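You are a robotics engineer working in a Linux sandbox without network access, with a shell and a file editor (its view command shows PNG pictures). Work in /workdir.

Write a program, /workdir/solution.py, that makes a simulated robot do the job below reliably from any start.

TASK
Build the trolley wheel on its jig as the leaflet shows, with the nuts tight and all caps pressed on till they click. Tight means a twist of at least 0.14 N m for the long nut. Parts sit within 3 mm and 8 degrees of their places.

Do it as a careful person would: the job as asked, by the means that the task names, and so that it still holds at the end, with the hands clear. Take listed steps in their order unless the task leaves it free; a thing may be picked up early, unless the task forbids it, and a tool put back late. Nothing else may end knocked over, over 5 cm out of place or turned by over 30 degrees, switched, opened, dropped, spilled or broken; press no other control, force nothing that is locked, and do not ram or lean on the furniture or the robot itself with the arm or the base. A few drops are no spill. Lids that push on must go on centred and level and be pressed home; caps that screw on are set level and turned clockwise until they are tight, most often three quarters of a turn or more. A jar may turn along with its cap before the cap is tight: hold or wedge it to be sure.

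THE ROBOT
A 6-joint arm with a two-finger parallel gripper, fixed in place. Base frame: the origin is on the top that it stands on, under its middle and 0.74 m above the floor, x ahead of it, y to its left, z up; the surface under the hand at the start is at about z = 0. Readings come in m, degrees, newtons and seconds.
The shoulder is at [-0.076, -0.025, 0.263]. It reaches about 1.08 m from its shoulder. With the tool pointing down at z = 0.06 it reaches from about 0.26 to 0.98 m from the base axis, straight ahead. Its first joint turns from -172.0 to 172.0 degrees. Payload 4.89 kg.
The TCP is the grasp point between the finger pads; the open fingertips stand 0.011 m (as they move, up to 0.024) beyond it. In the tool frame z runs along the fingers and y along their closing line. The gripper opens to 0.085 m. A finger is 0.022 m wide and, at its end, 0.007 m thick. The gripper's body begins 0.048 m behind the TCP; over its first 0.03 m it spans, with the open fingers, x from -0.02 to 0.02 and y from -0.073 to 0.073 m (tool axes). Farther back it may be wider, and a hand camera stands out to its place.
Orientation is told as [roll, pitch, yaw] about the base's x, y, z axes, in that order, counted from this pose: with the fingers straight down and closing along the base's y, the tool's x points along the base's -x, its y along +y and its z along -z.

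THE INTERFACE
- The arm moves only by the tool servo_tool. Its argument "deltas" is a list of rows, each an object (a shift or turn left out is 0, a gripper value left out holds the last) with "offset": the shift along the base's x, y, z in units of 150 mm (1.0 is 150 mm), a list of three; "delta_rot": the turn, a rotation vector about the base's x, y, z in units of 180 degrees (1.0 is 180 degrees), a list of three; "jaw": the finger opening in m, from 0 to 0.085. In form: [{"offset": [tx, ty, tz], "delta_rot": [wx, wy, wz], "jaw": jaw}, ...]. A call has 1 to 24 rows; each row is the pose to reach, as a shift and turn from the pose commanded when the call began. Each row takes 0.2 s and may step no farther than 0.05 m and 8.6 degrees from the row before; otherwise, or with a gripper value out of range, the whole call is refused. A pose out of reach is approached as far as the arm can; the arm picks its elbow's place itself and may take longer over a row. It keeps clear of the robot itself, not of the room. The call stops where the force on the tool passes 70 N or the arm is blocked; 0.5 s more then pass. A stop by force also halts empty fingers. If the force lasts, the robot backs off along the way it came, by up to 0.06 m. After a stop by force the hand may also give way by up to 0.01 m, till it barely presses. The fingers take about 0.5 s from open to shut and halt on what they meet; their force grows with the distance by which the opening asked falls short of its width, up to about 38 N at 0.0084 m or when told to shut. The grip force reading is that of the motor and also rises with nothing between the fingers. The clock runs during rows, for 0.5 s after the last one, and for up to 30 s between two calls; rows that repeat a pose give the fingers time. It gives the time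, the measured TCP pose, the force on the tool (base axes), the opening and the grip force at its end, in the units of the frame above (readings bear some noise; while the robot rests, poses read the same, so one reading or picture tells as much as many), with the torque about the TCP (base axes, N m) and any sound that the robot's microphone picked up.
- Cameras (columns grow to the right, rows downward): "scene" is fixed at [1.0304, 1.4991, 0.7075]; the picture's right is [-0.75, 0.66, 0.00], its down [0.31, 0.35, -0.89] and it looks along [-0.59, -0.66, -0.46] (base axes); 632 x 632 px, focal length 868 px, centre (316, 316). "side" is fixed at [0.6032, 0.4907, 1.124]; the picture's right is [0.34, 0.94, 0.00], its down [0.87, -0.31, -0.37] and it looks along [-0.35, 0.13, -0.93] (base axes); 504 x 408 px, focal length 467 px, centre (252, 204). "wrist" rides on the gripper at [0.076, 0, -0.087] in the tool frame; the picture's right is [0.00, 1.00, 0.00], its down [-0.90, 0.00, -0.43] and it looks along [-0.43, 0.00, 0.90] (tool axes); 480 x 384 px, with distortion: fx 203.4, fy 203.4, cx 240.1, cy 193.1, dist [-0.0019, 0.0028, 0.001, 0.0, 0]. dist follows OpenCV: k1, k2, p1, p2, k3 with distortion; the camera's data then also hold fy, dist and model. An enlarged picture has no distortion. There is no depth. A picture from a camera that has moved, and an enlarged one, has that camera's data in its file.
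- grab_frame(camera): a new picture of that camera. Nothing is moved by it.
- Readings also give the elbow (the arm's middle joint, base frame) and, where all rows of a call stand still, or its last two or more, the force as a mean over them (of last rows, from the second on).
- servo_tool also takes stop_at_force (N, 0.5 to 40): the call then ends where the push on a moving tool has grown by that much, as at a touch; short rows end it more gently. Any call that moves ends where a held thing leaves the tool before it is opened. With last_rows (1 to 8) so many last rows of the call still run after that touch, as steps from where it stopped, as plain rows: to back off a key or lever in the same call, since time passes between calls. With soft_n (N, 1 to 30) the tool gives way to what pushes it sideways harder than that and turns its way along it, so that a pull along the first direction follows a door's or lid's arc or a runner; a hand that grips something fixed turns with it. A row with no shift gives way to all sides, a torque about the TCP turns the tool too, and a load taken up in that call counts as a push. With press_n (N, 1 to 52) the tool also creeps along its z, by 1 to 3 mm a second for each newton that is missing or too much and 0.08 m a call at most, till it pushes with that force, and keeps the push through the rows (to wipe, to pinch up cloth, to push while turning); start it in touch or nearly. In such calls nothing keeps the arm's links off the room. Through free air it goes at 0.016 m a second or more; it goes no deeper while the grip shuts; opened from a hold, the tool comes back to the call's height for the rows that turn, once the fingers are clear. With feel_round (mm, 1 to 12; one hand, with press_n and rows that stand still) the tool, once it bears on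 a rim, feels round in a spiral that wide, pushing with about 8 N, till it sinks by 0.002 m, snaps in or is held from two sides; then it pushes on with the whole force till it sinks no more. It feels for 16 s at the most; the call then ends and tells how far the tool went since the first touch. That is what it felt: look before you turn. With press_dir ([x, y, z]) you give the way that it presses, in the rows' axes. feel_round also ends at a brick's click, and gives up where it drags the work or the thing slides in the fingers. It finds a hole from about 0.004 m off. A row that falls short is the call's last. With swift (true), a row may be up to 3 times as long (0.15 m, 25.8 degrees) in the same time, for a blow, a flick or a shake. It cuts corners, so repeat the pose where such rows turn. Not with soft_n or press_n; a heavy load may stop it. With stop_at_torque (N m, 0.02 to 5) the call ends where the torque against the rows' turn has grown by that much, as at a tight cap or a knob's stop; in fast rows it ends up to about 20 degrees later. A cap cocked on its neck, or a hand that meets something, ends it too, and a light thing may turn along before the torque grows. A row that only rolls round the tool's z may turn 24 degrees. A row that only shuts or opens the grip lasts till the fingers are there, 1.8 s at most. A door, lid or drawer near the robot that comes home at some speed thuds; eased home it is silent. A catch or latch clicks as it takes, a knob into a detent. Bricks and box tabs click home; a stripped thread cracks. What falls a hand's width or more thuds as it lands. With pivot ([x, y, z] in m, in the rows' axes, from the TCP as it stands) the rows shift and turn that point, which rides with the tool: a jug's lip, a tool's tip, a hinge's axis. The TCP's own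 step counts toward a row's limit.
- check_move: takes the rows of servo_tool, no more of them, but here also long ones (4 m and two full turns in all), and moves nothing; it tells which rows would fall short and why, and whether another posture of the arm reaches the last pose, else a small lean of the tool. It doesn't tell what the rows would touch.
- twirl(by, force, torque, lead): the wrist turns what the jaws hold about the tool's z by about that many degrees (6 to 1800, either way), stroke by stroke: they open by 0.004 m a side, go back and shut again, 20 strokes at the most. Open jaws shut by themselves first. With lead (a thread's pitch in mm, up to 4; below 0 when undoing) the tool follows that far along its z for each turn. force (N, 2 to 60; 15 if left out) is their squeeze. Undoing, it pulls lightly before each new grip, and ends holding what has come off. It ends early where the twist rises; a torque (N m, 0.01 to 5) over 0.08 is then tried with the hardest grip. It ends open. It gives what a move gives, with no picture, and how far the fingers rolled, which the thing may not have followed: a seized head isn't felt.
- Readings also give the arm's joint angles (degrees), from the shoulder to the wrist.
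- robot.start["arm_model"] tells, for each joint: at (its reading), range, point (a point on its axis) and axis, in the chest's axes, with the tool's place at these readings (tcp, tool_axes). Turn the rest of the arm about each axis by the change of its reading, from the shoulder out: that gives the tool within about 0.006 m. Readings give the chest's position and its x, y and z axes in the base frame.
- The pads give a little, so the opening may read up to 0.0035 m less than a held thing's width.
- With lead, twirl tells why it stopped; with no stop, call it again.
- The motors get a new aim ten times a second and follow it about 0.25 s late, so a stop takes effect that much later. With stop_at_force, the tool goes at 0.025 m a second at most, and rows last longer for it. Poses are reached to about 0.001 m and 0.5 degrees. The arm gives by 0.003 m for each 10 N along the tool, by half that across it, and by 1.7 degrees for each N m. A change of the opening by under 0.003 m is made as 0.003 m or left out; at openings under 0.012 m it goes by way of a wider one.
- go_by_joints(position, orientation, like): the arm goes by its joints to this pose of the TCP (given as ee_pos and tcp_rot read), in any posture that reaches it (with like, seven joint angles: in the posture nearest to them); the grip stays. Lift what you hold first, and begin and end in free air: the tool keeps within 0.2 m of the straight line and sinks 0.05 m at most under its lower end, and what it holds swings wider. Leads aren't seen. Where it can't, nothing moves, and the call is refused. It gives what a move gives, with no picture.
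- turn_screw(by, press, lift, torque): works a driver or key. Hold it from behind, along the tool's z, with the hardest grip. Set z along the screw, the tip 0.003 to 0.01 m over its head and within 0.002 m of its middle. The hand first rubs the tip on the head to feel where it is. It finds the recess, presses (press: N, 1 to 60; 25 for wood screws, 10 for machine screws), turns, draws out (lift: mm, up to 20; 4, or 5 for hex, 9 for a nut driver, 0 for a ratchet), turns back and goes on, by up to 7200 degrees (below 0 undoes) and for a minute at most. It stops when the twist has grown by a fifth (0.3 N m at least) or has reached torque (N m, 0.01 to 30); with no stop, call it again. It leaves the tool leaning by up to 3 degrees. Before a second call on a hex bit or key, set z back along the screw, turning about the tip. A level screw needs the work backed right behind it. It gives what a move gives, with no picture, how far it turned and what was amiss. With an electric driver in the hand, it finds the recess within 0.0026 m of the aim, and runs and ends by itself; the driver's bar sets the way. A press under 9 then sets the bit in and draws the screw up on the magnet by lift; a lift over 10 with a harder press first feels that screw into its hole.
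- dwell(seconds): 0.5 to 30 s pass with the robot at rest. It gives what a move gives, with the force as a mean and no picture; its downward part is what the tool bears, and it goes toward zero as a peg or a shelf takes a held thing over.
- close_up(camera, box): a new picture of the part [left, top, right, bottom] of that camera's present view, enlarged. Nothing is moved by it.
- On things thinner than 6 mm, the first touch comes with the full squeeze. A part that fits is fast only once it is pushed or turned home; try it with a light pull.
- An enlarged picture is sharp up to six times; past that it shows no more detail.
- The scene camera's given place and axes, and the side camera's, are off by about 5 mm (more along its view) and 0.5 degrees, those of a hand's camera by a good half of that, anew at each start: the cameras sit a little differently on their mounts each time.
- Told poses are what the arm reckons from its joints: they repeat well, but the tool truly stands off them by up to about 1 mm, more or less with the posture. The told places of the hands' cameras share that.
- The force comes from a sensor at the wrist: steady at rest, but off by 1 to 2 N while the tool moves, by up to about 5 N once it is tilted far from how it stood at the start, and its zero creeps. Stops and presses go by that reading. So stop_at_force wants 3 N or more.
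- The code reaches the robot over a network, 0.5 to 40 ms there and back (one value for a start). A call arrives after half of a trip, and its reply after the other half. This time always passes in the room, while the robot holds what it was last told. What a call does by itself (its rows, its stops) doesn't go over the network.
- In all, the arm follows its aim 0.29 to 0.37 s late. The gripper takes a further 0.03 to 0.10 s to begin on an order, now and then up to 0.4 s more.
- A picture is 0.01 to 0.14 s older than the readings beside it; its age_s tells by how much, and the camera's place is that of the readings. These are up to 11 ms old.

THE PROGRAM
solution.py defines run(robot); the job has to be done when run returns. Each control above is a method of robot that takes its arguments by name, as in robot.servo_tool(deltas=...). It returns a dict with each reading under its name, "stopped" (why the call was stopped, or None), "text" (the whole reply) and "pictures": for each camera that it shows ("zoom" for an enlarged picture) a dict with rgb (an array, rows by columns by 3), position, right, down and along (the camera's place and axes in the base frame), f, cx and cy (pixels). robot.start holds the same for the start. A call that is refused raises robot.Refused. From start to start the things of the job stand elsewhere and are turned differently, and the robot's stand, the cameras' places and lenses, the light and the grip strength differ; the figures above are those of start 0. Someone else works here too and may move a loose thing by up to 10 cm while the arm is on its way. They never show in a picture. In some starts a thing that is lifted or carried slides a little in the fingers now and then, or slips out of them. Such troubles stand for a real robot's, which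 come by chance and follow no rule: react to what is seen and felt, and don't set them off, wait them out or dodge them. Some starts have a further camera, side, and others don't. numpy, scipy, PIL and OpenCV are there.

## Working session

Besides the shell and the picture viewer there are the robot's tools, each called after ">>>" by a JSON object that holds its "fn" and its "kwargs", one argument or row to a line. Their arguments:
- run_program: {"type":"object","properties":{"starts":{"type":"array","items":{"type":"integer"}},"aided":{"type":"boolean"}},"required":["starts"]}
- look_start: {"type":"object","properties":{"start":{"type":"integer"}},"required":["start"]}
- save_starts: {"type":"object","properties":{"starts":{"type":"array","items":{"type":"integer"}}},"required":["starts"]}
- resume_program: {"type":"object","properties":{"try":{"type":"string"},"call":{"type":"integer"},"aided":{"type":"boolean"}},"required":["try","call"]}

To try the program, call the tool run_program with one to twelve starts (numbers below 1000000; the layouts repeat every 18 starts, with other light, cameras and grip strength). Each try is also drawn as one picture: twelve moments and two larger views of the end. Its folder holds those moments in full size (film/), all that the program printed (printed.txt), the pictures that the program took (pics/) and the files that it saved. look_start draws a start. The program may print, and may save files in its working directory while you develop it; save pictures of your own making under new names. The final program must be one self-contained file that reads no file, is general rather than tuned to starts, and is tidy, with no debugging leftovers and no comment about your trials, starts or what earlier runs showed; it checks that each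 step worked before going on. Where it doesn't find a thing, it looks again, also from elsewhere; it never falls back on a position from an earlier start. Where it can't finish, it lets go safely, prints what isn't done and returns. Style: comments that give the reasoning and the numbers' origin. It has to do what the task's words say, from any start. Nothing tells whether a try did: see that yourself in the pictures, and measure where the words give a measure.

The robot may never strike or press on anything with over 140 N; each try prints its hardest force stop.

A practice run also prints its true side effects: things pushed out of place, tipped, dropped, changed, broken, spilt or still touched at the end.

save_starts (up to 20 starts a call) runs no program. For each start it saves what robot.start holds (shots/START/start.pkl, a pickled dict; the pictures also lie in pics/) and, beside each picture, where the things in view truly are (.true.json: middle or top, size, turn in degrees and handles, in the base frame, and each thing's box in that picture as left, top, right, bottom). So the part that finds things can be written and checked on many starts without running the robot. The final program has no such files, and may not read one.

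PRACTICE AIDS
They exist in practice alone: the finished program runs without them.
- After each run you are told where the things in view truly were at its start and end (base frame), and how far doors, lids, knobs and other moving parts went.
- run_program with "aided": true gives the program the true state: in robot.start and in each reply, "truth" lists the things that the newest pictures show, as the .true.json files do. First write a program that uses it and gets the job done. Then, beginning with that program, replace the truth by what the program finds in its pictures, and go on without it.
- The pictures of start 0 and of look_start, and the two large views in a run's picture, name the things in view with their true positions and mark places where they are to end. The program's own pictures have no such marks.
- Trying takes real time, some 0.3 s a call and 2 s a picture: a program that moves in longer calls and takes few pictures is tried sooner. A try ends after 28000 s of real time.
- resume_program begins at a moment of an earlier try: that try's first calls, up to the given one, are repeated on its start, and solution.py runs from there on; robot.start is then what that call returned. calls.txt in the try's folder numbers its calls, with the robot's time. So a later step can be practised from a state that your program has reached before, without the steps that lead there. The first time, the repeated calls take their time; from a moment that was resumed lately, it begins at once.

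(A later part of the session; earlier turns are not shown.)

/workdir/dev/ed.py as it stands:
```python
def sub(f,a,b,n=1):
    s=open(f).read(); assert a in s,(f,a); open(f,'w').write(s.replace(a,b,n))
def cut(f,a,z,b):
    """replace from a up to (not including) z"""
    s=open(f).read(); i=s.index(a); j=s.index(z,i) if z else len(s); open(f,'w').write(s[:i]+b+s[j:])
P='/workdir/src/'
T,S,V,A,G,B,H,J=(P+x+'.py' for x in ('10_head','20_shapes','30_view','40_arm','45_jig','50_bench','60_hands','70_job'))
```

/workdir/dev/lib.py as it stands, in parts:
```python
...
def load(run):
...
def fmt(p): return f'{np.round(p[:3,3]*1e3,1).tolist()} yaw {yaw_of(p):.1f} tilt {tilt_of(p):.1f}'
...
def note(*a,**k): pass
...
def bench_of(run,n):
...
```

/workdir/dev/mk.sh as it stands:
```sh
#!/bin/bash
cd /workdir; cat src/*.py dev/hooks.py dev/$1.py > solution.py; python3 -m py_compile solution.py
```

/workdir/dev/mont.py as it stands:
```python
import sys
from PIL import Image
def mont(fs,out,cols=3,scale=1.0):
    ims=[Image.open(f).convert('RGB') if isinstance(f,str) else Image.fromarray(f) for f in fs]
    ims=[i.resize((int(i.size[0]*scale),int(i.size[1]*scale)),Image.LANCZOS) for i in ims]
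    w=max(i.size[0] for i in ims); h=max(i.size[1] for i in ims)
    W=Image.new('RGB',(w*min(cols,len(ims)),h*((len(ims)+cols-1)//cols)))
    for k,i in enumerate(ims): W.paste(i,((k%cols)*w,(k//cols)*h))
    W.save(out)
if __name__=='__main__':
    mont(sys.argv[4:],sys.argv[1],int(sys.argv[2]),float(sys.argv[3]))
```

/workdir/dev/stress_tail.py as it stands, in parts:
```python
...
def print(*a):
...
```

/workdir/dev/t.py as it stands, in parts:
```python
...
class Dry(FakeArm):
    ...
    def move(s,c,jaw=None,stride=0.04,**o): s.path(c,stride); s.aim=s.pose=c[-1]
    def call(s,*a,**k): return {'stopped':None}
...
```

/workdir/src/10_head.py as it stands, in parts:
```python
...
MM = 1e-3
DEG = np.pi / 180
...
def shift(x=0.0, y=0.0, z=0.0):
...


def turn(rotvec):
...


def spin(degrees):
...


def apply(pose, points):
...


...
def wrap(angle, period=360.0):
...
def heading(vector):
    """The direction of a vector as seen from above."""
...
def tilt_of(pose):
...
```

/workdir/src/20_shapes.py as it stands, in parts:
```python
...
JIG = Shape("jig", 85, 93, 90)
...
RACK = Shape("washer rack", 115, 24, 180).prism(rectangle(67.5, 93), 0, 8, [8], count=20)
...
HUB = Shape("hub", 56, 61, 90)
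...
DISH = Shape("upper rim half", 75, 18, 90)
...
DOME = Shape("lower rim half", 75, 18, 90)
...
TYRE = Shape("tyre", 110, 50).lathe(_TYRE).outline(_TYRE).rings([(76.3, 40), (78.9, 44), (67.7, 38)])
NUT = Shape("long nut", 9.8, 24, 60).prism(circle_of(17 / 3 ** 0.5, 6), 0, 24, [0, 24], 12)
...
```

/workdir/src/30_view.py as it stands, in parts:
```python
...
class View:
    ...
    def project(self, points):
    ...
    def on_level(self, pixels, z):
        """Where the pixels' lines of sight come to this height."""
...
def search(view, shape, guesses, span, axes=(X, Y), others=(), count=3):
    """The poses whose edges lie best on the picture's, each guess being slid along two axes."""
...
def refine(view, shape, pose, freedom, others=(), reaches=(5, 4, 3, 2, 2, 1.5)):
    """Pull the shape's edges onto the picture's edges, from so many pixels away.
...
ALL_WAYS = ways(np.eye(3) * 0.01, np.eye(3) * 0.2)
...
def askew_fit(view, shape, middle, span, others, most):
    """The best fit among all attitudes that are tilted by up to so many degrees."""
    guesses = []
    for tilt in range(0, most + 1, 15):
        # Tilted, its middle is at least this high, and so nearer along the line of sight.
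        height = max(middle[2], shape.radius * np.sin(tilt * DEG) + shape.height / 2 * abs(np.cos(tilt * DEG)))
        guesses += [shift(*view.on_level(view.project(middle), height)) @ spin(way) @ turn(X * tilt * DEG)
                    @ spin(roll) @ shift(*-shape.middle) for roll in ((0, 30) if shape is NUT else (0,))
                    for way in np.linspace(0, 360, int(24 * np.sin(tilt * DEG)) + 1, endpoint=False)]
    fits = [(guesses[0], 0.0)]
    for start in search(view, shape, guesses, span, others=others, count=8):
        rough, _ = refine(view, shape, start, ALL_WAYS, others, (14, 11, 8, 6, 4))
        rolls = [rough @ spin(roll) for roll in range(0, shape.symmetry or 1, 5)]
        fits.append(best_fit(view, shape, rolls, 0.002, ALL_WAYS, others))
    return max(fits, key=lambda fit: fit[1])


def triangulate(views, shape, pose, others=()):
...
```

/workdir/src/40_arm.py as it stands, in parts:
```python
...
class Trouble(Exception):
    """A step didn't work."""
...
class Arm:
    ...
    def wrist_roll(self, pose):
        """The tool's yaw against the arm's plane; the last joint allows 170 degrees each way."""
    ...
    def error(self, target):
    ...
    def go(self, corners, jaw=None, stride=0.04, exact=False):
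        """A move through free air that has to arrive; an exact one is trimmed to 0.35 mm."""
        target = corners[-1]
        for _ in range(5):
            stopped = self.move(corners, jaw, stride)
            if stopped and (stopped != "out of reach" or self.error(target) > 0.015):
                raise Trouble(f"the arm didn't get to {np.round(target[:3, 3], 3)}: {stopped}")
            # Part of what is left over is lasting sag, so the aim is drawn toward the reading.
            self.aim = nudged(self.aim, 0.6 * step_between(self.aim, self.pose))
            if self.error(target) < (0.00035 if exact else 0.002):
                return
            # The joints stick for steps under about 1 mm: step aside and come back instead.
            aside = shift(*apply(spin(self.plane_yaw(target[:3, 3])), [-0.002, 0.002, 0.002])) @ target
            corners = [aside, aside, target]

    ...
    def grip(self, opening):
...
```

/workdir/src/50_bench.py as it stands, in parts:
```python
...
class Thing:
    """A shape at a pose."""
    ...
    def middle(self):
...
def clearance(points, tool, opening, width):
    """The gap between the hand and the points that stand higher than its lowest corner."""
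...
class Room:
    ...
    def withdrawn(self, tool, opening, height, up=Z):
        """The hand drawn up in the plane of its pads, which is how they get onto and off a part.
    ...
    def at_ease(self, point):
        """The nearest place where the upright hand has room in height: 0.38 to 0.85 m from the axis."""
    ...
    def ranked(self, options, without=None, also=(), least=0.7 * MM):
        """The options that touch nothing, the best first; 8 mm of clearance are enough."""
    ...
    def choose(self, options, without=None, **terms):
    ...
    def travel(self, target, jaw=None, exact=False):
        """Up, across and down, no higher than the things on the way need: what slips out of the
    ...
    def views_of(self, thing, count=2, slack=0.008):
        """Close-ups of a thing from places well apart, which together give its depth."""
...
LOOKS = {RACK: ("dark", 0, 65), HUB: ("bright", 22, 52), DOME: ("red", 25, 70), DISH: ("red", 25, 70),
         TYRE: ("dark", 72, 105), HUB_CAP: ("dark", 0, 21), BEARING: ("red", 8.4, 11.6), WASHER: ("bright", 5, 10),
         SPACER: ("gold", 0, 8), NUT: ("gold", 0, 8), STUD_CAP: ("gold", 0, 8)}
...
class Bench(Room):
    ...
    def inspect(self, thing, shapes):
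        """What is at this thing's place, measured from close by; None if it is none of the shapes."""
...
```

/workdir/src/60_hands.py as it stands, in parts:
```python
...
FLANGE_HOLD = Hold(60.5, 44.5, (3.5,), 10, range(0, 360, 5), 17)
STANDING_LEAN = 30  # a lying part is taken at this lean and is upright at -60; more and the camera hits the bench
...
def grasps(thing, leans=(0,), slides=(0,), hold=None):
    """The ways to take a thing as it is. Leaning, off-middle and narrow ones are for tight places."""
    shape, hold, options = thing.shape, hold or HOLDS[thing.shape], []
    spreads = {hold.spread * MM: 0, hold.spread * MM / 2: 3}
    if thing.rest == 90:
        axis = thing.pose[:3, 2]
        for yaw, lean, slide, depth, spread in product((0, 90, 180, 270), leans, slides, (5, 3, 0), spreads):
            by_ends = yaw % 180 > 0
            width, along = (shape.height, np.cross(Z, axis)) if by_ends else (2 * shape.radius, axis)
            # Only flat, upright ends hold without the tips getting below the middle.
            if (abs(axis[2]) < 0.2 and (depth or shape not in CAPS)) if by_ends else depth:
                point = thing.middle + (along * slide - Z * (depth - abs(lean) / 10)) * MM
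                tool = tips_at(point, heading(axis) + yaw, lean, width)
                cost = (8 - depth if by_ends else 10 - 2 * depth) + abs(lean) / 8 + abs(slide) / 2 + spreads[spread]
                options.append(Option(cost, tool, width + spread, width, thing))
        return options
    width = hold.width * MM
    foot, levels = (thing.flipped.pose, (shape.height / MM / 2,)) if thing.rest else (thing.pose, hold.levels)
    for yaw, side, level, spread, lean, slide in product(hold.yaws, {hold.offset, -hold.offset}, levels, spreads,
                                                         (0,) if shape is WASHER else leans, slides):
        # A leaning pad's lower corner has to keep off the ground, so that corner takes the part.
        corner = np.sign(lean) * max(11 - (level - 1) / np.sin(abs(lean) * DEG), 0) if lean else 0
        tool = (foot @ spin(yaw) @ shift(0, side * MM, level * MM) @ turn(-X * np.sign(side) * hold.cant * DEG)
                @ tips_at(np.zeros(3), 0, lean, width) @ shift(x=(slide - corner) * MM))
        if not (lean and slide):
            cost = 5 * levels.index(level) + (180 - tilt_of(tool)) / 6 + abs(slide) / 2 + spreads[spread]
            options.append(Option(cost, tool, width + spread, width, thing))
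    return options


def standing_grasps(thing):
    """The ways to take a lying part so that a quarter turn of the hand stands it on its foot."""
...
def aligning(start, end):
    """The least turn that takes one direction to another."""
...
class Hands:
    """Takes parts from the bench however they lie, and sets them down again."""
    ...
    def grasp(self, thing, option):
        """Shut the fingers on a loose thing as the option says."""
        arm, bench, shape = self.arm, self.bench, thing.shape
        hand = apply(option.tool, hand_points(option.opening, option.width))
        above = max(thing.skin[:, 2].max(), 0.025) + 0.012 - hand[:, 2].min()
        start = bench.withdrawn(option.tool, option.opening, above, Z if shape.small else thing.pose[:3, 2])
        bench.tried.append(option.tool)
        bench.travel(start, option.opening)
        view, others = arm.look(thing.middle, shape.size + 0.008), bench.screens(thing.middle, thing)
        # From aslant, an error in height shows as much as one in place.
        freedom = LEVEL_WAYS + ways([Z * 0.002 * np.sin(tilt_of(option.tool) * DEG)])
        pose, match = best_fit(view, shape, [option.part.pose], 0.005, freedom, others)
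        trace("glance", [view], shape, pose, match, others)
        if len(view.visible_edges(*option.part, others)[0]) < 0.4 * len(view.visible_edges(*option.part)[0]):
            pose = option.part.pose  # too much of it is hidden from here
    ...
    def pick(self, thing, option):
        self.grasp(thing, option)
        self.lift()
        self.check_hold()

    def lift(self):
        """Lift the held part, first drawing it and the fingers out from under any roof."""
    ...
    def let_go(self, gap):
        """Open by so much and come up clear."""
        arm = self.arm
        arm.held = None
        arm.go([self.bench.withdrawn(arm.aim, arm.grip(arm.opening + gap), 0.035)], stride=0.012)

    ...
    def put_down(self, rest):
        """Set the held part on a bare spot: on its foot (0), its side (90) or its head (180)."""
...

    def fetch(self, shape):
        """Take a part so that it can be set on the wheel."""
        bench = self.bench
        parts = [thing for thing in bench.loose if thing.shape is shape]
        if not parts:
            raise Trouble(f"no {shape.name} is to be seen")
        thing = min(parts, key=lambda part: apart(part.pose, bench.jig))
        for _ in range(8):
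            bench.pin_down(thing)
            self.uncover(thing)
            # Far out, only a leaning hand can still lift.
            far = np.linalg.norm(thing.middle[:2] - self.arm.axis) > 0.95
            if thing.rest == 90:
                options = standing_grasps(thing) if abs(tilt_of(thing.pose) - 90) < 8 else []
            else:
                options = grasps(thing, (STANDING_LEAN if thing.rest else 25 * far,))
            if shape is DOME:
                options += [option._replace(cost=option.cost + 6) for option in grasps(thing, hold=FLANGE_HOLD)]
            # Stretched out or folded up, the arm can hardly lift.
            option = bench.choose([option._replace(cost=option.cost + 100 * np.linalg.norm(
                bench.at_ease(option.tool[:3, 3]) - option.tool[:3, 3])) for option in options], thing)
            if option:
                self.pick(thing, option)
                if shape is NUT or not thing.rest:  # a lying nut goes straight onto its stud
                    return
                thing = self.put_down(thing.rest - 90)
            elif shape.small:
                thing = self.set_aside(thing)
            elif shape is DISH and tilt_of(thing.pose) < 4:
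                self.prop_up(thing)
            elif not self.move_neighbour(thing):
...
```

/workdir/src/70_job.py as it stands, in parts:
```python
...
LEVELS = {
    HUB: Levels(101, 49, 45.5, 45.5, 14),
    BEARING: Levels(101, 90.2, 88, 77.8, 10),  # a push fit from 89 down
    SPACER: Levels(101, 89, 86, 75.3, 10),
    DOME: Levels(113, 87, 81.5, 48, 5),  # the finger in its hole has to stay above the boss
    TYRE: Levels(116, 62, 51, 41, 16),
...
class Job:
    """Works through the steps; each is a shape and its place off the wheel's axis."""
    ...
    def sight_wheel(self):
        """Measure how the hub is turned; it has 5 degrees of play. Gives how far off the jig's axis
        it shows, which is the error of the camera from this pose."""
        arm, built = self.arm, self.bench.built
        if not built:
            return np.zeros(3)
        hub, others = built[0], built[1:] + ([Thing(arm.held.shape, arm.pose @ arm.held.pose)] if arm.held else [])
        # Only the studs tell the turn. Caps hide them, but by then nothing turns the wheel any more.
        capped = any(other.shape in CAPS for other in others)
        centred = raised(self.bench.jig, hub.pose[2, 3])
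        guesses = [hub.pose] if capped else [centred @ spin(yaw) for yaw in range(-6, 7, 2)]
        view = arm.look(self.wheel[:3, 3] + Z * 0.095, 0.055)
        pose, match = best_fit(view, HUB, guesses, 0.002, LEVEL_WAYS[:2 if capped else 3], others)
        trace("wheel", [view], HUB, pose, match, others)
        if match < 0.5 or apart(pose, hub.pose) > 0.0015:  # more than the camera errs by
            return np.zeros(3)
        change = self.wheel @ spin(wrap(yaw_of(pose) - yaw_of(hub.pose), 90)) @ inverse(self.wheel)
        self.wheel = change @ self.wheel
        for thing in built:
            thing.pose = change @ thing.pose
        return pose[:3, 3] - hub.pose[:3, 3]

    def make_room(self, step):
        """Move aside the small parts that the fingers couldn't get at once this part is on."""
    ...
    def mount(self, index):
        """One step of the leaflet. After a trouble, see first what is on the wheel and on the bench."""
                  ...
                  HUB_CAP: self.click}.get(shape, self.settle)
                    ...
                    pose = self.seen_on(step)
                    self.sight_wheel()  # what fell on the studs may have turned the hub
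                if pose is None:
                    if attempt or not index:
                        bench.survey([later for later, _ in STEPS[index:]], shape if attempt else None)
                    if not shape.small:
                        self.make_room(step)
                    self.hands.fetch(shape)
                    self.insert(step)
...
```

View /workdir/tmp/a.png

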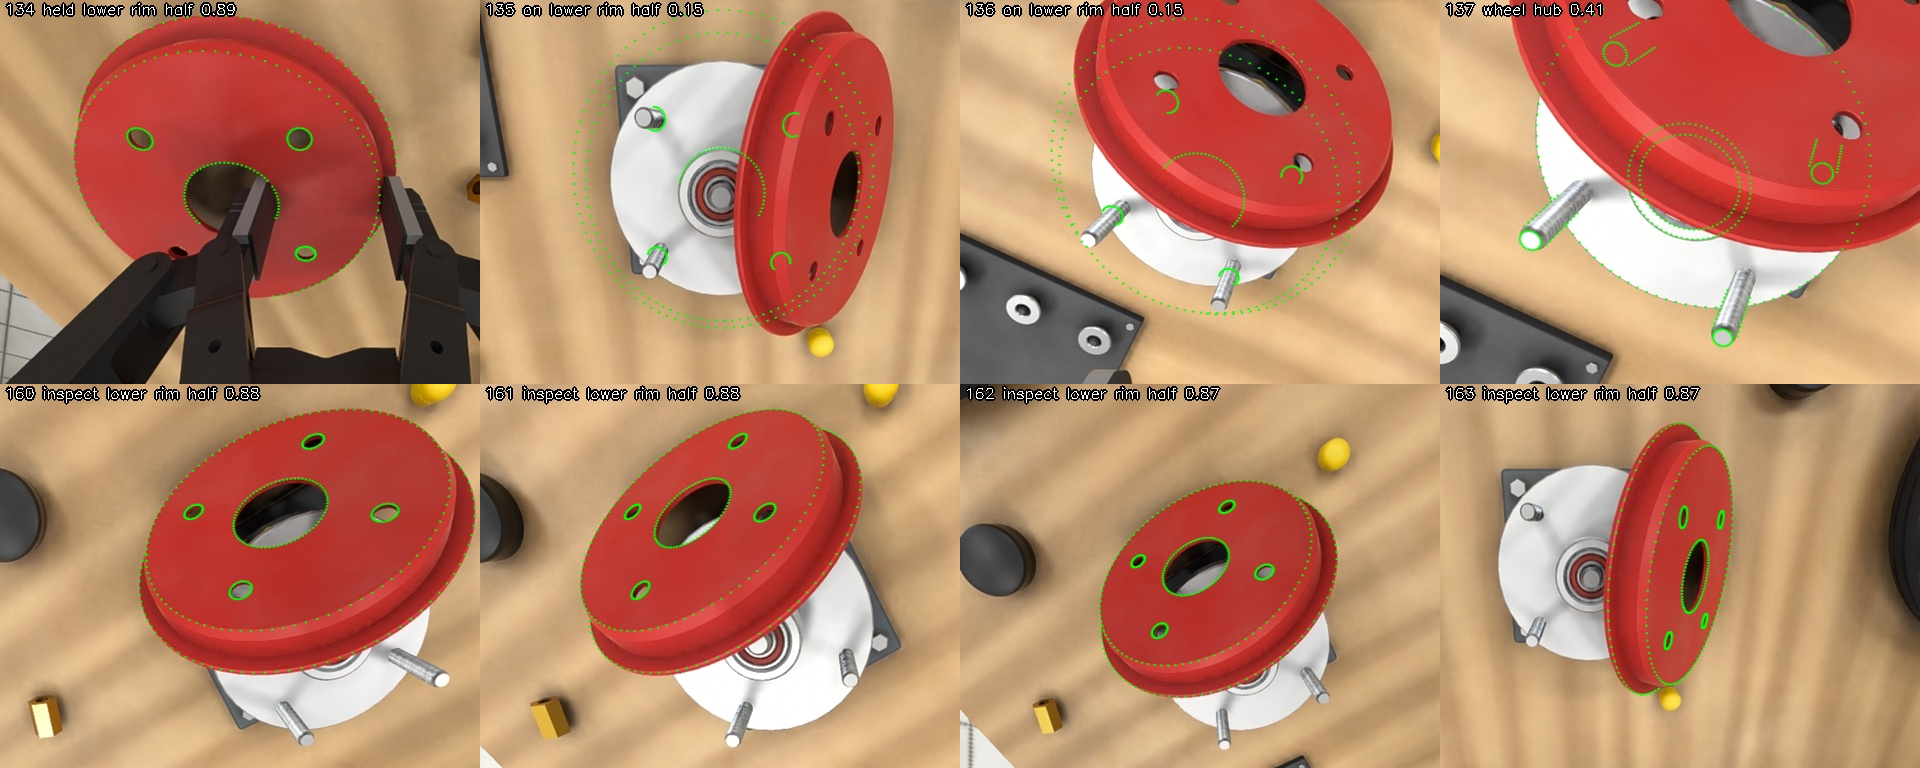

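```bash
cd /workdir; python3 dev/mont.py tmp/a.png 6 0.6 runs/054_start72/v0{26,27,28,29,30,31,32,33,34,35,36,37,44,45,46,47,48,49,50,51,54,55,90,91}.jpg
```

```text
(no output)
```

View /workdir/tmp/a.png

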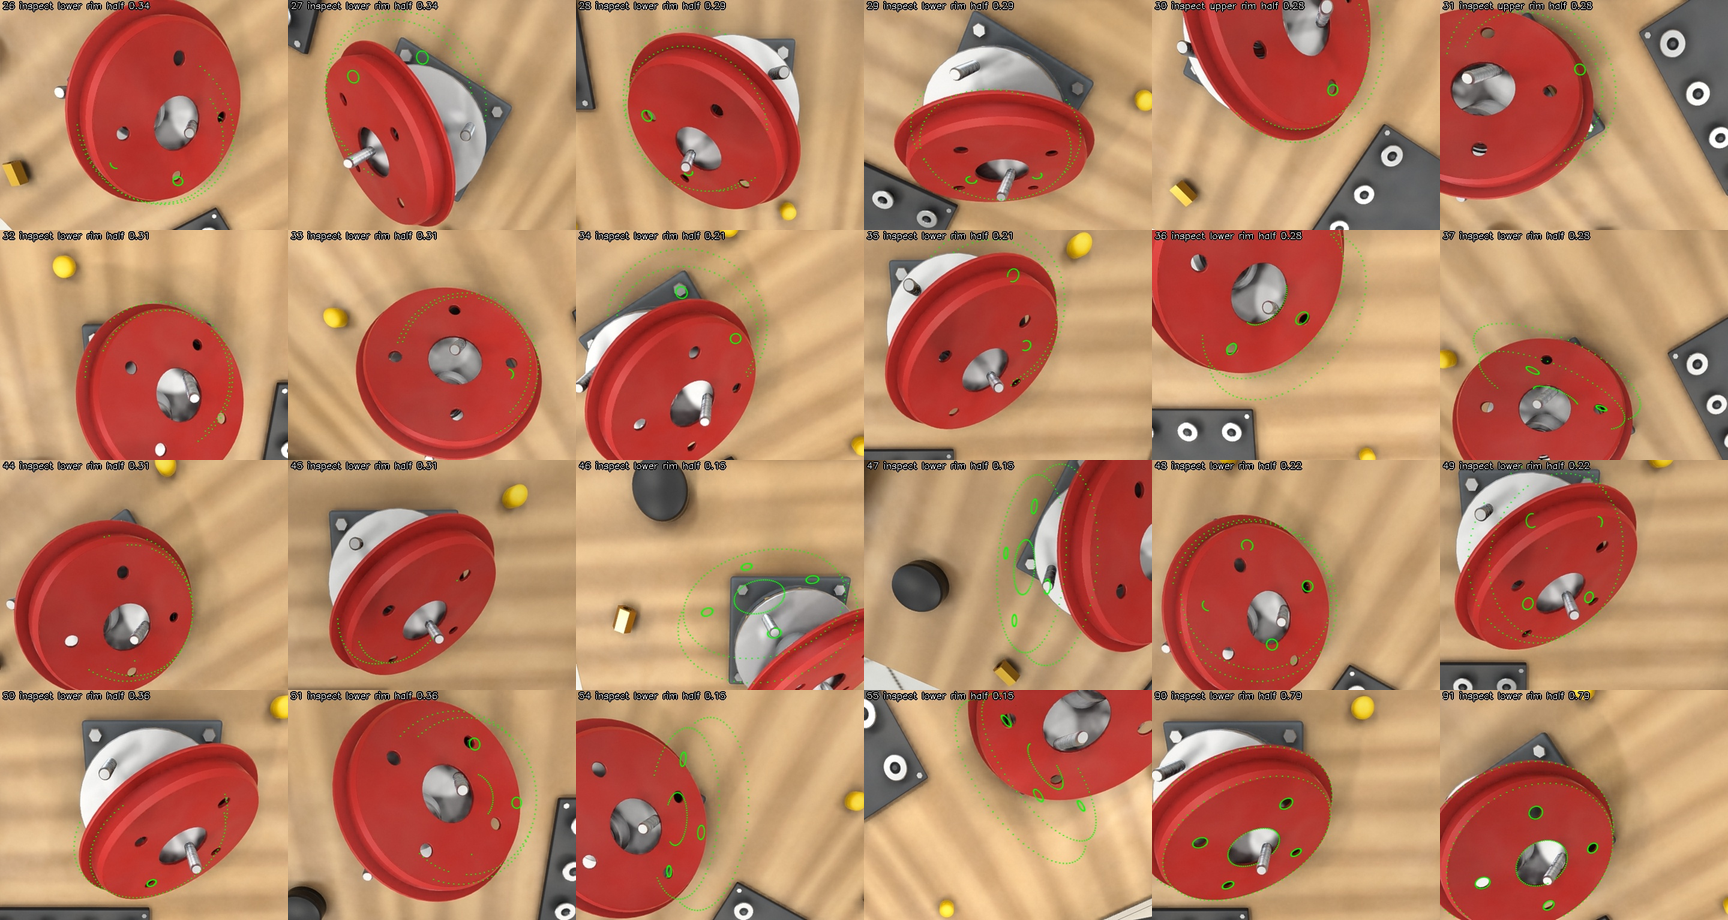

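```bash
cd /workdir/dev; grep -lE "inspect (tyre|hub|lower rim half|upper rim half) .*tilt (1[2-9]|[2-6][0-9])\.[0-9] m=0\.[6-9]" ../runs/*/trace.txt | while read f; do echo $f $(grep -E "inspect (tyre|hub|lower rim half|upper rim half) \[.*tilt (1[2-9]|[2-6][0-9])\.[0-9] m=0\.[6-9]" $f | awk '{print $1,$3,$(NF-5),$(NF-2)}' | head -4 | tr '\n' ';'); done; nproc
```

```text
../runs/036_start12/trace.txt [146] upper yaw 38.0;[160] upper yaw 36.9;[190] upper yaw 12.6;
../runs/036_start13/trace.txt [149] upper yaw 51.4;[151] upper yaw 51.3;
../runs/036_start8/trace.txt [166] upper yaw 49.1;[168] upper yaw 49.1;
../runs/036_start9/trace.txt [251] upper yaw 56.3;[253] upper yaw 56.2;
../runs/048_start0/trace.txt
../runs/054_start72/trace.txt [90] lower yaw 40.2;[92] lower yaw 40.3;[160] lower yaw 55.6;[162] lower yaw 55.6;
2
```

```bash
cd /workdir/dev; cat > big.py <<'E'
from lib import *
import lib,time
def cases(run,state):
    L=load(run); b=bench_of(run,state)
    for n,e in L.items():
        if e['tag']=='inspect' and not e['shape'].small: yield n,e,b
def aim_of(vs):
    rays=[v.on_level([239.5,191.5],0)-v.eye for v in vs]
    a,c=np.linalg.lstsq(np.c_[rays[0],-rays[1]],vs[1].eye-vs[0].eye,rcond=None)[0]
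    return vs[0].eye+a*rays[0]
def go(run,state,only=None):
    out=[]
    for n,e,b in cases(run,state):
        if only and n not in only: continue
        mid=aim_of(e['views']); sh=e['shape']; shapes=[s for s in LOOKS if LOOKS[s]==LOOKS[sh]]
        b.views_of=lambda *a,**k:e['views']; b.loose=[]; b.built=[Thing(s,p) for s,p in e['others'] if s not in (JIG,RACK)]
        t=time.time(); R=[]; lib.trace=lambda tag,v,s,p,m,o: R.append(m)
        f=b.inspect(Thing(sh,shift(*mid-sh.middle)),shapes)
        print(n,np.round(mid*1e3),'was %.2f now %.2f'%(e['match'],R[0]),f and (f.shape.name[:5],fmt(f.pose)),'%.0fs'%(time.time()-t),flush=True)
if __name__=='__main__': go(sys.argv[1],sys.argv[2],list(map(int,sys.argv[3:])))
E
python3 - <<'E'
from ed import *
cut(V,'''    guesses = []
    for tilt in range(0, most + 1, 15):''','''        rolls = [rough''','''    guesses = []
    # A large part may hang on the others at any height, and little of it is hidden then.
    top = 0 if shape.small else max((pose[2, 3] + other.height for other, pose in others), default=0)
    screens = others if shape.small else ()
    for tilt in range(0, most + 1, 15):
        # Tilted, its middle is at least this high, and so nearer along the line of sight.
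        low = max(middle[2], shape.radius * np.sin(tilt * DEG) + shape.height / 2 * abs(np.cos(tilt * DEG)))
        guesses += [shift(*view.on_level(view.project(middle), height)) @ spin(way) @ turn(X * tilt * DEG)
                    @ spin(roll) @ shift(*-shape.middle) for roll in ((0, 30) if shape is NUT else (0,))
                    for height in (low, *np.arange(low + 0.02, top + shape.height, 0.02))
                    for way in np.linspace(0, 360, int(24 * np.sin(tilt * DEG)) + 1, endpoint=False)]
    fits = [(guesses[0], 0.0)]
    for start in search(view, shape, guesses, span, others=screens, count=8):
        rough, _ = refine(view, shape, start, ALL_WAYS, screens, (14, 11, 8, 6, 4))
''')
E
sed -n '/^def askew_fit/,/^def tri/p' ../src/30_view.py | tail -9; python3 big.py 054_start72 4
```

```text
    fits = [(guesses[0], 0.0)]
    for start in search(view, shape, guesses, span, others=screens, count=8):
        rough, _ = refine(view, shape, start, ALL_WAYS, screens, (14, 11, 8, 6, 4))
        rolls = [rough @ spin(roll) for roll in range(0, shape.symmetry or 1, 5)]
        fits.append(best_fit(view, shape, rolls, 0.002, ALL_WAYS, others))
    return max(fits, key=lambda fit: fit[1])


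def triangulate(views, shape, pose, others=()):
26 [212. 505.  11.] was 0.34 now 0.88 ('lower', '[185.1, 516.1, 70.0] yaw -116.0 tilt 40.4') 13s
28 [196. 508.   8.] was 0.29 now 0.88 ('lower', '[185.0, 516.1, 70.3] yaw -115.9 tilt 40.5') 15s
30 [238. 550.   8.] was 0.28 now 0.28 None 15s
32 [159. 498.  11.] was 0.31 now 0.42 None 16s
34 [147. 512.   7.] was 0.21 now 0.23 None 15s
36 [153. 564.   9.] was 0.28 now 0.49 None 14s
44 [160. 496.   7.] was 0.31 now 0.85 ('lower', '[185.1, 516.0, 69.7] yaw -115.9 tilt 40.3') 15s
46 [270. 438.   7.] was 0.15 now 0.25 None 14s
48 [146. 529.   9.] was 0.22 now 0.30 None 14s
50 [207. 513.   8.] was 0.36 now 0.67 ('lower', '[185.9, 516.2, 67.9] yaw -116.3 tilt 41.0') 15s
52 [314. 842.  11.] was 0.65 now 0.57 None 6s
54 [139. 574.   4.] was 0.15 now 0.11 None 13s
82 [213. 505.  11.] was 0.30 now 0.87 ('lower', '[185.1, 516.1, 70.4] yaw -116.0 tilt 40.3') 14s
84 [195. 507.   8.] was 0.32 now 0.89 ('lower', '[184.9, 516.2, 69.8] yaw -115.8 tilt 40.5') 13s
86 [235. 551.  10.] was 0.27 now 0.19 None 14s
88 [160. 498.   8.] was 0.32 now 0.85 ('lower', '[185.0, 516.1, 69.8] yaw -115.9 tilt 40.3') 13s
90 [146. 512.   9.] was 0.79 now 0.87 ('lower', '[184.7, 516.0, 70.5] yaw -115.8 tilt 40.3') 12s
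92 [182. 520.  75.] was 0.83 now 0.82 ('lower', '[185.2, 516.0, 70.0] yaw -115.9 tilt 40.3') 11s
131 [109. 920.   8.] was 0.97 now 0.97 ('lower', '[108.8, 919.3, 0.0] yaw 30.4 tilt 0.0') 1s
160 [217. 466.   8.] was 0.88 now 0.87 ('lower', '[198.5, 453.0, 60.8] yaw 59.2 tilt 55.6') 13s
162 [199. 445.  63.] was 0.87 now 0.87 ('lower', '[198.4, 453.2, 61.3] yaw 59.3 tilt 55.6') 12s
```

```bash
cd /workdir/dev; python3 - <<'E'
import big,lib
f=lib.askew_fit
lib.askew_fit=lambda v,s,m,span,o,most: f(v,s,m,2*span,o,most)
big.go('054_start72',4)
E
```

```text
26 [212. 505.  11.] was 0.34 now 0.88 ('lower', '[185.1, 516.1, 70.0] yaw -116.0 tilt 40.4') 12s
28 [196. 508.   8.] was 0.29 now 0.88 ('lower', '[185.0, 516.1, 70.2] yaw -115.9 tilt 40.5') 14s
30 [238. 550.   8.] was 0.28 now 0.89 ('lower', '[185.5, 516.5, 70.2] yaw -116.4 tilt 40.1') 13s
32 [159. 498.  11.] was 0.31 now 0.91 ('lower', '[185.1, 516.1, 71.0] yaw -116.2 tilt 40.3') 12s
34 [147. 512.   7.] was 0.21 now 0.88 ('lower', '[185.1, 516.2, 69.6] yaw -115.9 tilt 40.3') 13s
36 [153. 564.   9.] was 0.28 now 0.87 ('lower', '[185.2, 516.1, 69.6] yaw -116.2 tilt 40.2') 13s
44 [160. 496.   7.] was 0.31 now 0.85 ('lower', '[185.1, 516.0, 69.7] yaw -115.8 tilt 40.3') 14s
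46 [270. 438.   7.] was 0.15 now 0.40 None 13s
48 [146. 529.   9.] was 0.22 now 0.88 ('lower', '[185.1, 516.0, 70.4] yaw -115.9 tilt 40.4') 13s
50 [207. 513.   8.] was 0.36 now 0.31 None 13s
52 [314. 842.  11.] was 0.65 now 0.57 None 7s
54 [139. 574.   4.] was 0.15 now 0.90 ('lower', '[185.5, 516.0, 68.9] yaw -116.0 tilt 40.1') 14s
82 [213. 505.  11.] was 0.30 now 0.87 ('lower', '[185.1, 516.1, 70.4] yaw -116.0 tilt 40.3') 14s
84 [195. 507.   8.] was 0.32 now 0.89 ('lower', '[184.9, 516.2, 69.8] yaw -115.8 tilt 40.5') 13s
86 [235. 551.  10.] was 0.27 now 0.88 ('lower', '[185.3, 516.0, 70.1] yaw -116.0 tilt 40.4') 14s
88 [160. 498.   8.] was 0.32 now 0.85 ('lower', '[185.0, 516.1, 69.8] yaw -115.9 tilt 40.3') 14s
90 [146. 512.   9.] was 0.79 now 0.27 None 13s
92 [182. 520.  75.] was 0.83 now 0.83 ('lower', '[185.2, 516.0, 69.9] yaw -115.9 tilt 40.3') 12s
131 [109. 920.   8.] was 0.97 now 0.97 ('lower', '[108.8, 919.3, 0.0] yaw 30.4 tilt 0.0') 1s
160 [217. 466.   8.] was 0.88 now 0.88 ('lower', '[198.5, 453.0, 60.8] yaw 59.2 tilt 55.6') 14s
162 [199. 445.  63.] was 0.87 now 0.87 ('lower', '[198.4, 453.2, 61.3] yaw 59.3 tilt 55.6') 13s
```

```bash
cd /workdir/dev; python3 - <<'E'
from ed import *
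sub(V,'''    guesses = []
    # A large part may hang on the others at any height, and little of it is hidden then.
    top = 0 if shape.small else max((pose[2, 3] + other.height for other, pose in others), default=0)
    screens = others if shape.small else ()
''','''    guesses, screens, top = [], others, 0
    if not shape.small:  # it may hang on the others at any height, well off its spot and hardly hidden
        span, screens, top = 2 * span, (), max((pose[2, 3] + other.height for other, pose in others), default=0)
''')
sub(V,"np.arange(low + 0.02, top + shape.height, 0.02)","np.arange(low + 0.02, top + 0.02, 0.02)")
# the hub's turn after a fall
sub(J,'''                    self.sight_wheel()  # what fell on the studs may have turned the hub
''','')
sub(J,'''                    if not shape.small:
                        self.make_room(step)
''','''                    if attempt and index:  # what fell on the studs may have turned the hub
                        bench.views_of(bench.built[0], 1)
                        self.sight_wheel()
                    if not shape.small:
                        self.make_room(step)
''')
sub(J,'''        # Only the studs tell the turn.''','''        others += [thing for thing in self.bench.loose if not thing.shape.small]
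        # Only the studs tell the turn.''')
# approach
sub(H,'''        start = bench.withdrawn(option.tool, option.opening, above, Z if shape.small else thing.pose[:3, 2])
''','''        # A large part is come at along its axis, however it hangs; 55 mm clear even the hub's studs.
        up, above = (Z, above) if shape.small else (thing.pose[:3, 2], min(above, 0.055 * thing.pose[2, 2]))
        start = bench.withdrawn(option.tool, option.opening, above, up)
''')
sub(H,'''        # A leaning pad's lower corner has to keep off the ground, so that corner takes the part.
        corner = np.sign(lean) * max(11 - (level - 1) / np.sin(abs(lean) * DEG), 0) if lean else 0
''','''        if lean and shape.small:  # the pad's lower corner has to keep off the ground, so it takes the part
            corner = np.sign(lean) * max(11 - (level - 1) / np.sin(abs(lean) * DEG), 0)
        else:  # a large part is met about 6 mm behind the tips
            corner = 6 * np.tan(lean * DEG)
''')
sub(H,'''            # Far out, only a leaning hand can still lift.
            far = np.linalg.norm(thing.middle[:2] - self.arm.axis) > 0.95
            if thing.rest == 90:
                options = standing_grasps(thing) if abs(tilt_of(thing.pose) - 90) < 8 else []
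            else:
                options = grasps(thing, (STANDING_LEAN if thing.rest else 25 * far,))
            if shape is DOME:
                options += [option._replace(cost=option.cost + 6) for option in grasps(thing, hold=FLANGE_HOLD)]
            # Stretched out or folded up, the arm can hardly lift.
            option = bench.choose([option._replace(cost=option.cost + 100 * np.linalg.norm(
                bench.at_ease(option.tool[:3, 3]) - option.tool[:3, 3])) for option in options], thing)
            if option:
''','''            if option := bench.choose(self.ways_to_fetch(thing), thing):
''')
sub(H,'''    def fetch(self, shape):
''','''    def ways_to_fetch(self, thing):
        """The grasps from which a part can be turned upright."""
        tilt = tilt_of(thing.pose)
        if thing.rest:
            leans = (STANDING_LEAN,)
        elif tilt > 30 and not thing.shape.small:  # the hand is kept more upright than such a part
            leans = (0, -30, 30)
        else:  # far out, only a leaning hand can still lift
            leans = (25 * (np.linalg.norm(thing.middle[:2] - self.arm.axis) > 0.95),)
        options = grasps(thing, leans) if thing.rest != 90 else standing_grasps(thing) if abs(tilt - 90) < 8 else []
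        if thing.shape is DOME:
            options += [option._replace(cost=option.cost + 6) for option in grasps(thing, leans, hold=FLANGE_HOLD)]
        # Stretched out or folded up, the arm can hardly lift.
        return [option._replace(cost=option.cost + 100 * np.linalg.norm(self.bench.at_ease(place) - place))
                for option in options for place in [option.tool[:3, 3]]]

    def fetch(self, shape):
''')
sub(H,'''        arm.go([self.bench.withdrawn(arm.aim, arm.grip(arm.opening + gap), 0.035)], stride=0.012)''','''        arm.move([self.bench.withdrawn(arm.aim, arm.grip(arm.opening + gap), 0.035)], stride=0.012)''')
sub(H,'''            self.lift()
            self.put_down(Thing''','''            with suppress(Trouble):  # it may be as high as the arm gets there
                self.lift()
            self.put_down(Thing''')
sub(A,'''        target = corners[-1]
        for _ in range(5):
            stopped = self.move(corners, jaw, stride)
            if stopped and (stopped != "out of reach" or self.error(target) > 0.015):
''','''        way, target = [self.aim, *corners], corners[-1]
        for _ in range(5):
            stopped = self.move(corners, jaw, stride)
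            if stopped and (stopped != "out of reach" or self.error(target) > 0.015):
                if stopped == "out of reach":  # from the edge of its reach, only the way back is sure
                    self.move(way[:max(np.argmin([self.error(pose) for pose in way]), 1)][::-1], stride=stride)
''')
E
python3 t.py; python3 - <<'E'
from lib import *
L=load('054_start72'); b=bench_of('054_start72','_end'); h=Hands(b)
for n in (92,162):
    t=Thing(DOME,L[n]['pose']); b.loose=[x for x in b.loose if x.shape is not DOME]+[t]; down=heading(t.pose[:3,2])
    def rep(o): return [float(round(clearance(x.skin,o.tool,o.opening,o.width)*1e3,1)) for x in (b.fixed[0],*b.built)]+[float(round(clearance(t.skin,o.tool,o.opening,o.opening)*1e3,1))]
    for k,o in zip(range(7),b.ranked(h.ways_to_fetch(t),t)): print(n,round(wrap(heading(o.tool[:3,3]-t.middle)-down)),rep(o),'cost %.1f w %.1f sp %.0f tilt %.0f'%(o.cost,o.width*1e3,(o.opening-o.width)*1e3,180-tilt_of(o.tool)))
E
```

```text
bearing 0.0
hub 0.0
bearing 0.0
spacer 0.0
bearing 0.0
lower rim half 0.0
lower rim half 0.0
washer 0.0
dragged
[293.4, 301.3, 7.1] yaw -15.0 tilt 90.0
dragged
[227.1, 851.2, 7.1] yaw 30.2 tilt 90.0
92 104 [15.9, 1.7, 7.4, 2.1] cost 10.2 w 60.5 sp 5 tilt 7
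92 104 [15.9, 1.7, 7.4, 2.1] cost 10.2 w 60.5 sp 5 tilt 7
92 -101 [16.4, 1.6, 7.8, 2.2] cost 10.3 w 60.5 sp 5 tilt 8
92 -106 [15.9, 1.4, 7.2, 2.1] cost 10.1 w 60.5 sp 5 tilt 6
92 -101 [16.4, 1.6, 7.8, 2.2] cost 10.3 w 60.5 sp 5 tilt 8
92 -110 [14.9, 1.2, 6.2, 1.9] cost 10.0 w 60.5 sp 5 tilt 6
92 -106 [15.9, 1.4, 7.2, 2.1] cost 10.1 w 60.5 sp 5 tilt 6
162 -87 [32.7, 14.2, 29.3, 2.7] cost 5.4 w 49.8 sp 10 tilt 32
162 87 [32.4, 14.4, 29.1, 2.7] cost 5.4 w 49.8 sp 10 tilt 32
162 87 [32.4, 14.4, 29.1, 2.7] cost 5.4 w 49.8 sp 10 tilt 32
162 -96 [29.1, 10.1, 23.7, 2.2] cost 6.4 w 49.8 sp 10 tilt 39
162 96 [28.6, 11.0, 23.4, 2.2] cost 6.4 w 49.8 sp 10 tilt 39
162 96 [28.6, 11.0, 23.4, 2.2] cost 6.4 w 49.8 sp 10 tilt 39
162 -111 [24.2, 9.8, 17.2, 2.5] cost 7.7 w 49.8 sp 10 tilt 46
```

```bash
cd /workdir; cat dev/full.py > dev/stress2.py; cat >> dev/stress2.py <<'E'
_rng=[None]; _insert=Job.insert; _LEFT={HUB:0,DOME:2,TYRE:1,DISH:2}
def _ins(self,step):
    if _rng[0] is None: _rng[0]=np.random.default_rng(int(abs(self.bench.jig[0,3])*1e9)%100000)
    sh=step[0]; arm=self.arm
    if not _LEFT.get(sh) or tilt_of(arm.held.pose)<155: return _insert(self,step)
    _LEFT[sh]-=1; r=_rng[0].uniform(0.008,0.1); a=_rng[0].uniform(0,360)
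    part=arm.aim@arm.held.pose
    tool=shift(*apply(self.bench.jig@spin(a),[r,0,LEVELS[sh].above*MM+0.006]))@aligning(part[:3,2],Z)@shift(*-part[:3,3])@arm.aim
    tool=next(t for y in (0,40,-40,80,-80) for c in [(tool@arm.held.pose)[:3,3]] for t in [shift(*c)@spin(y)@shift(*-c)@tool] if abs(arm.wrist_roll(t))<150)
    self.bench.travel(tool); arm.grip(arm.opening+0.012); arm.held=None; arm.call('dwell',seconds=1.5)
    raise Trouble('TESTDROP %s r=%.0f'%(sh.name,r*1e3))
Job.insert=_ins
STEPS=[STEPS[i] for i in (0,4,5,6)]+STEPS[1:4]+STEPS[7:]
def _build(self):
    while self.done<4: self.mount(self.done); self.done+=1
Job.build=_build
_p2=print
def print(*a):
    if 'TESTDROP' in str(a[0]): note('####',*a)
    else: _p2(str(a[0])[:90].replace('Trying again: ',''))
E
dev/mk.sh stress2
```

```text
(no output)
```

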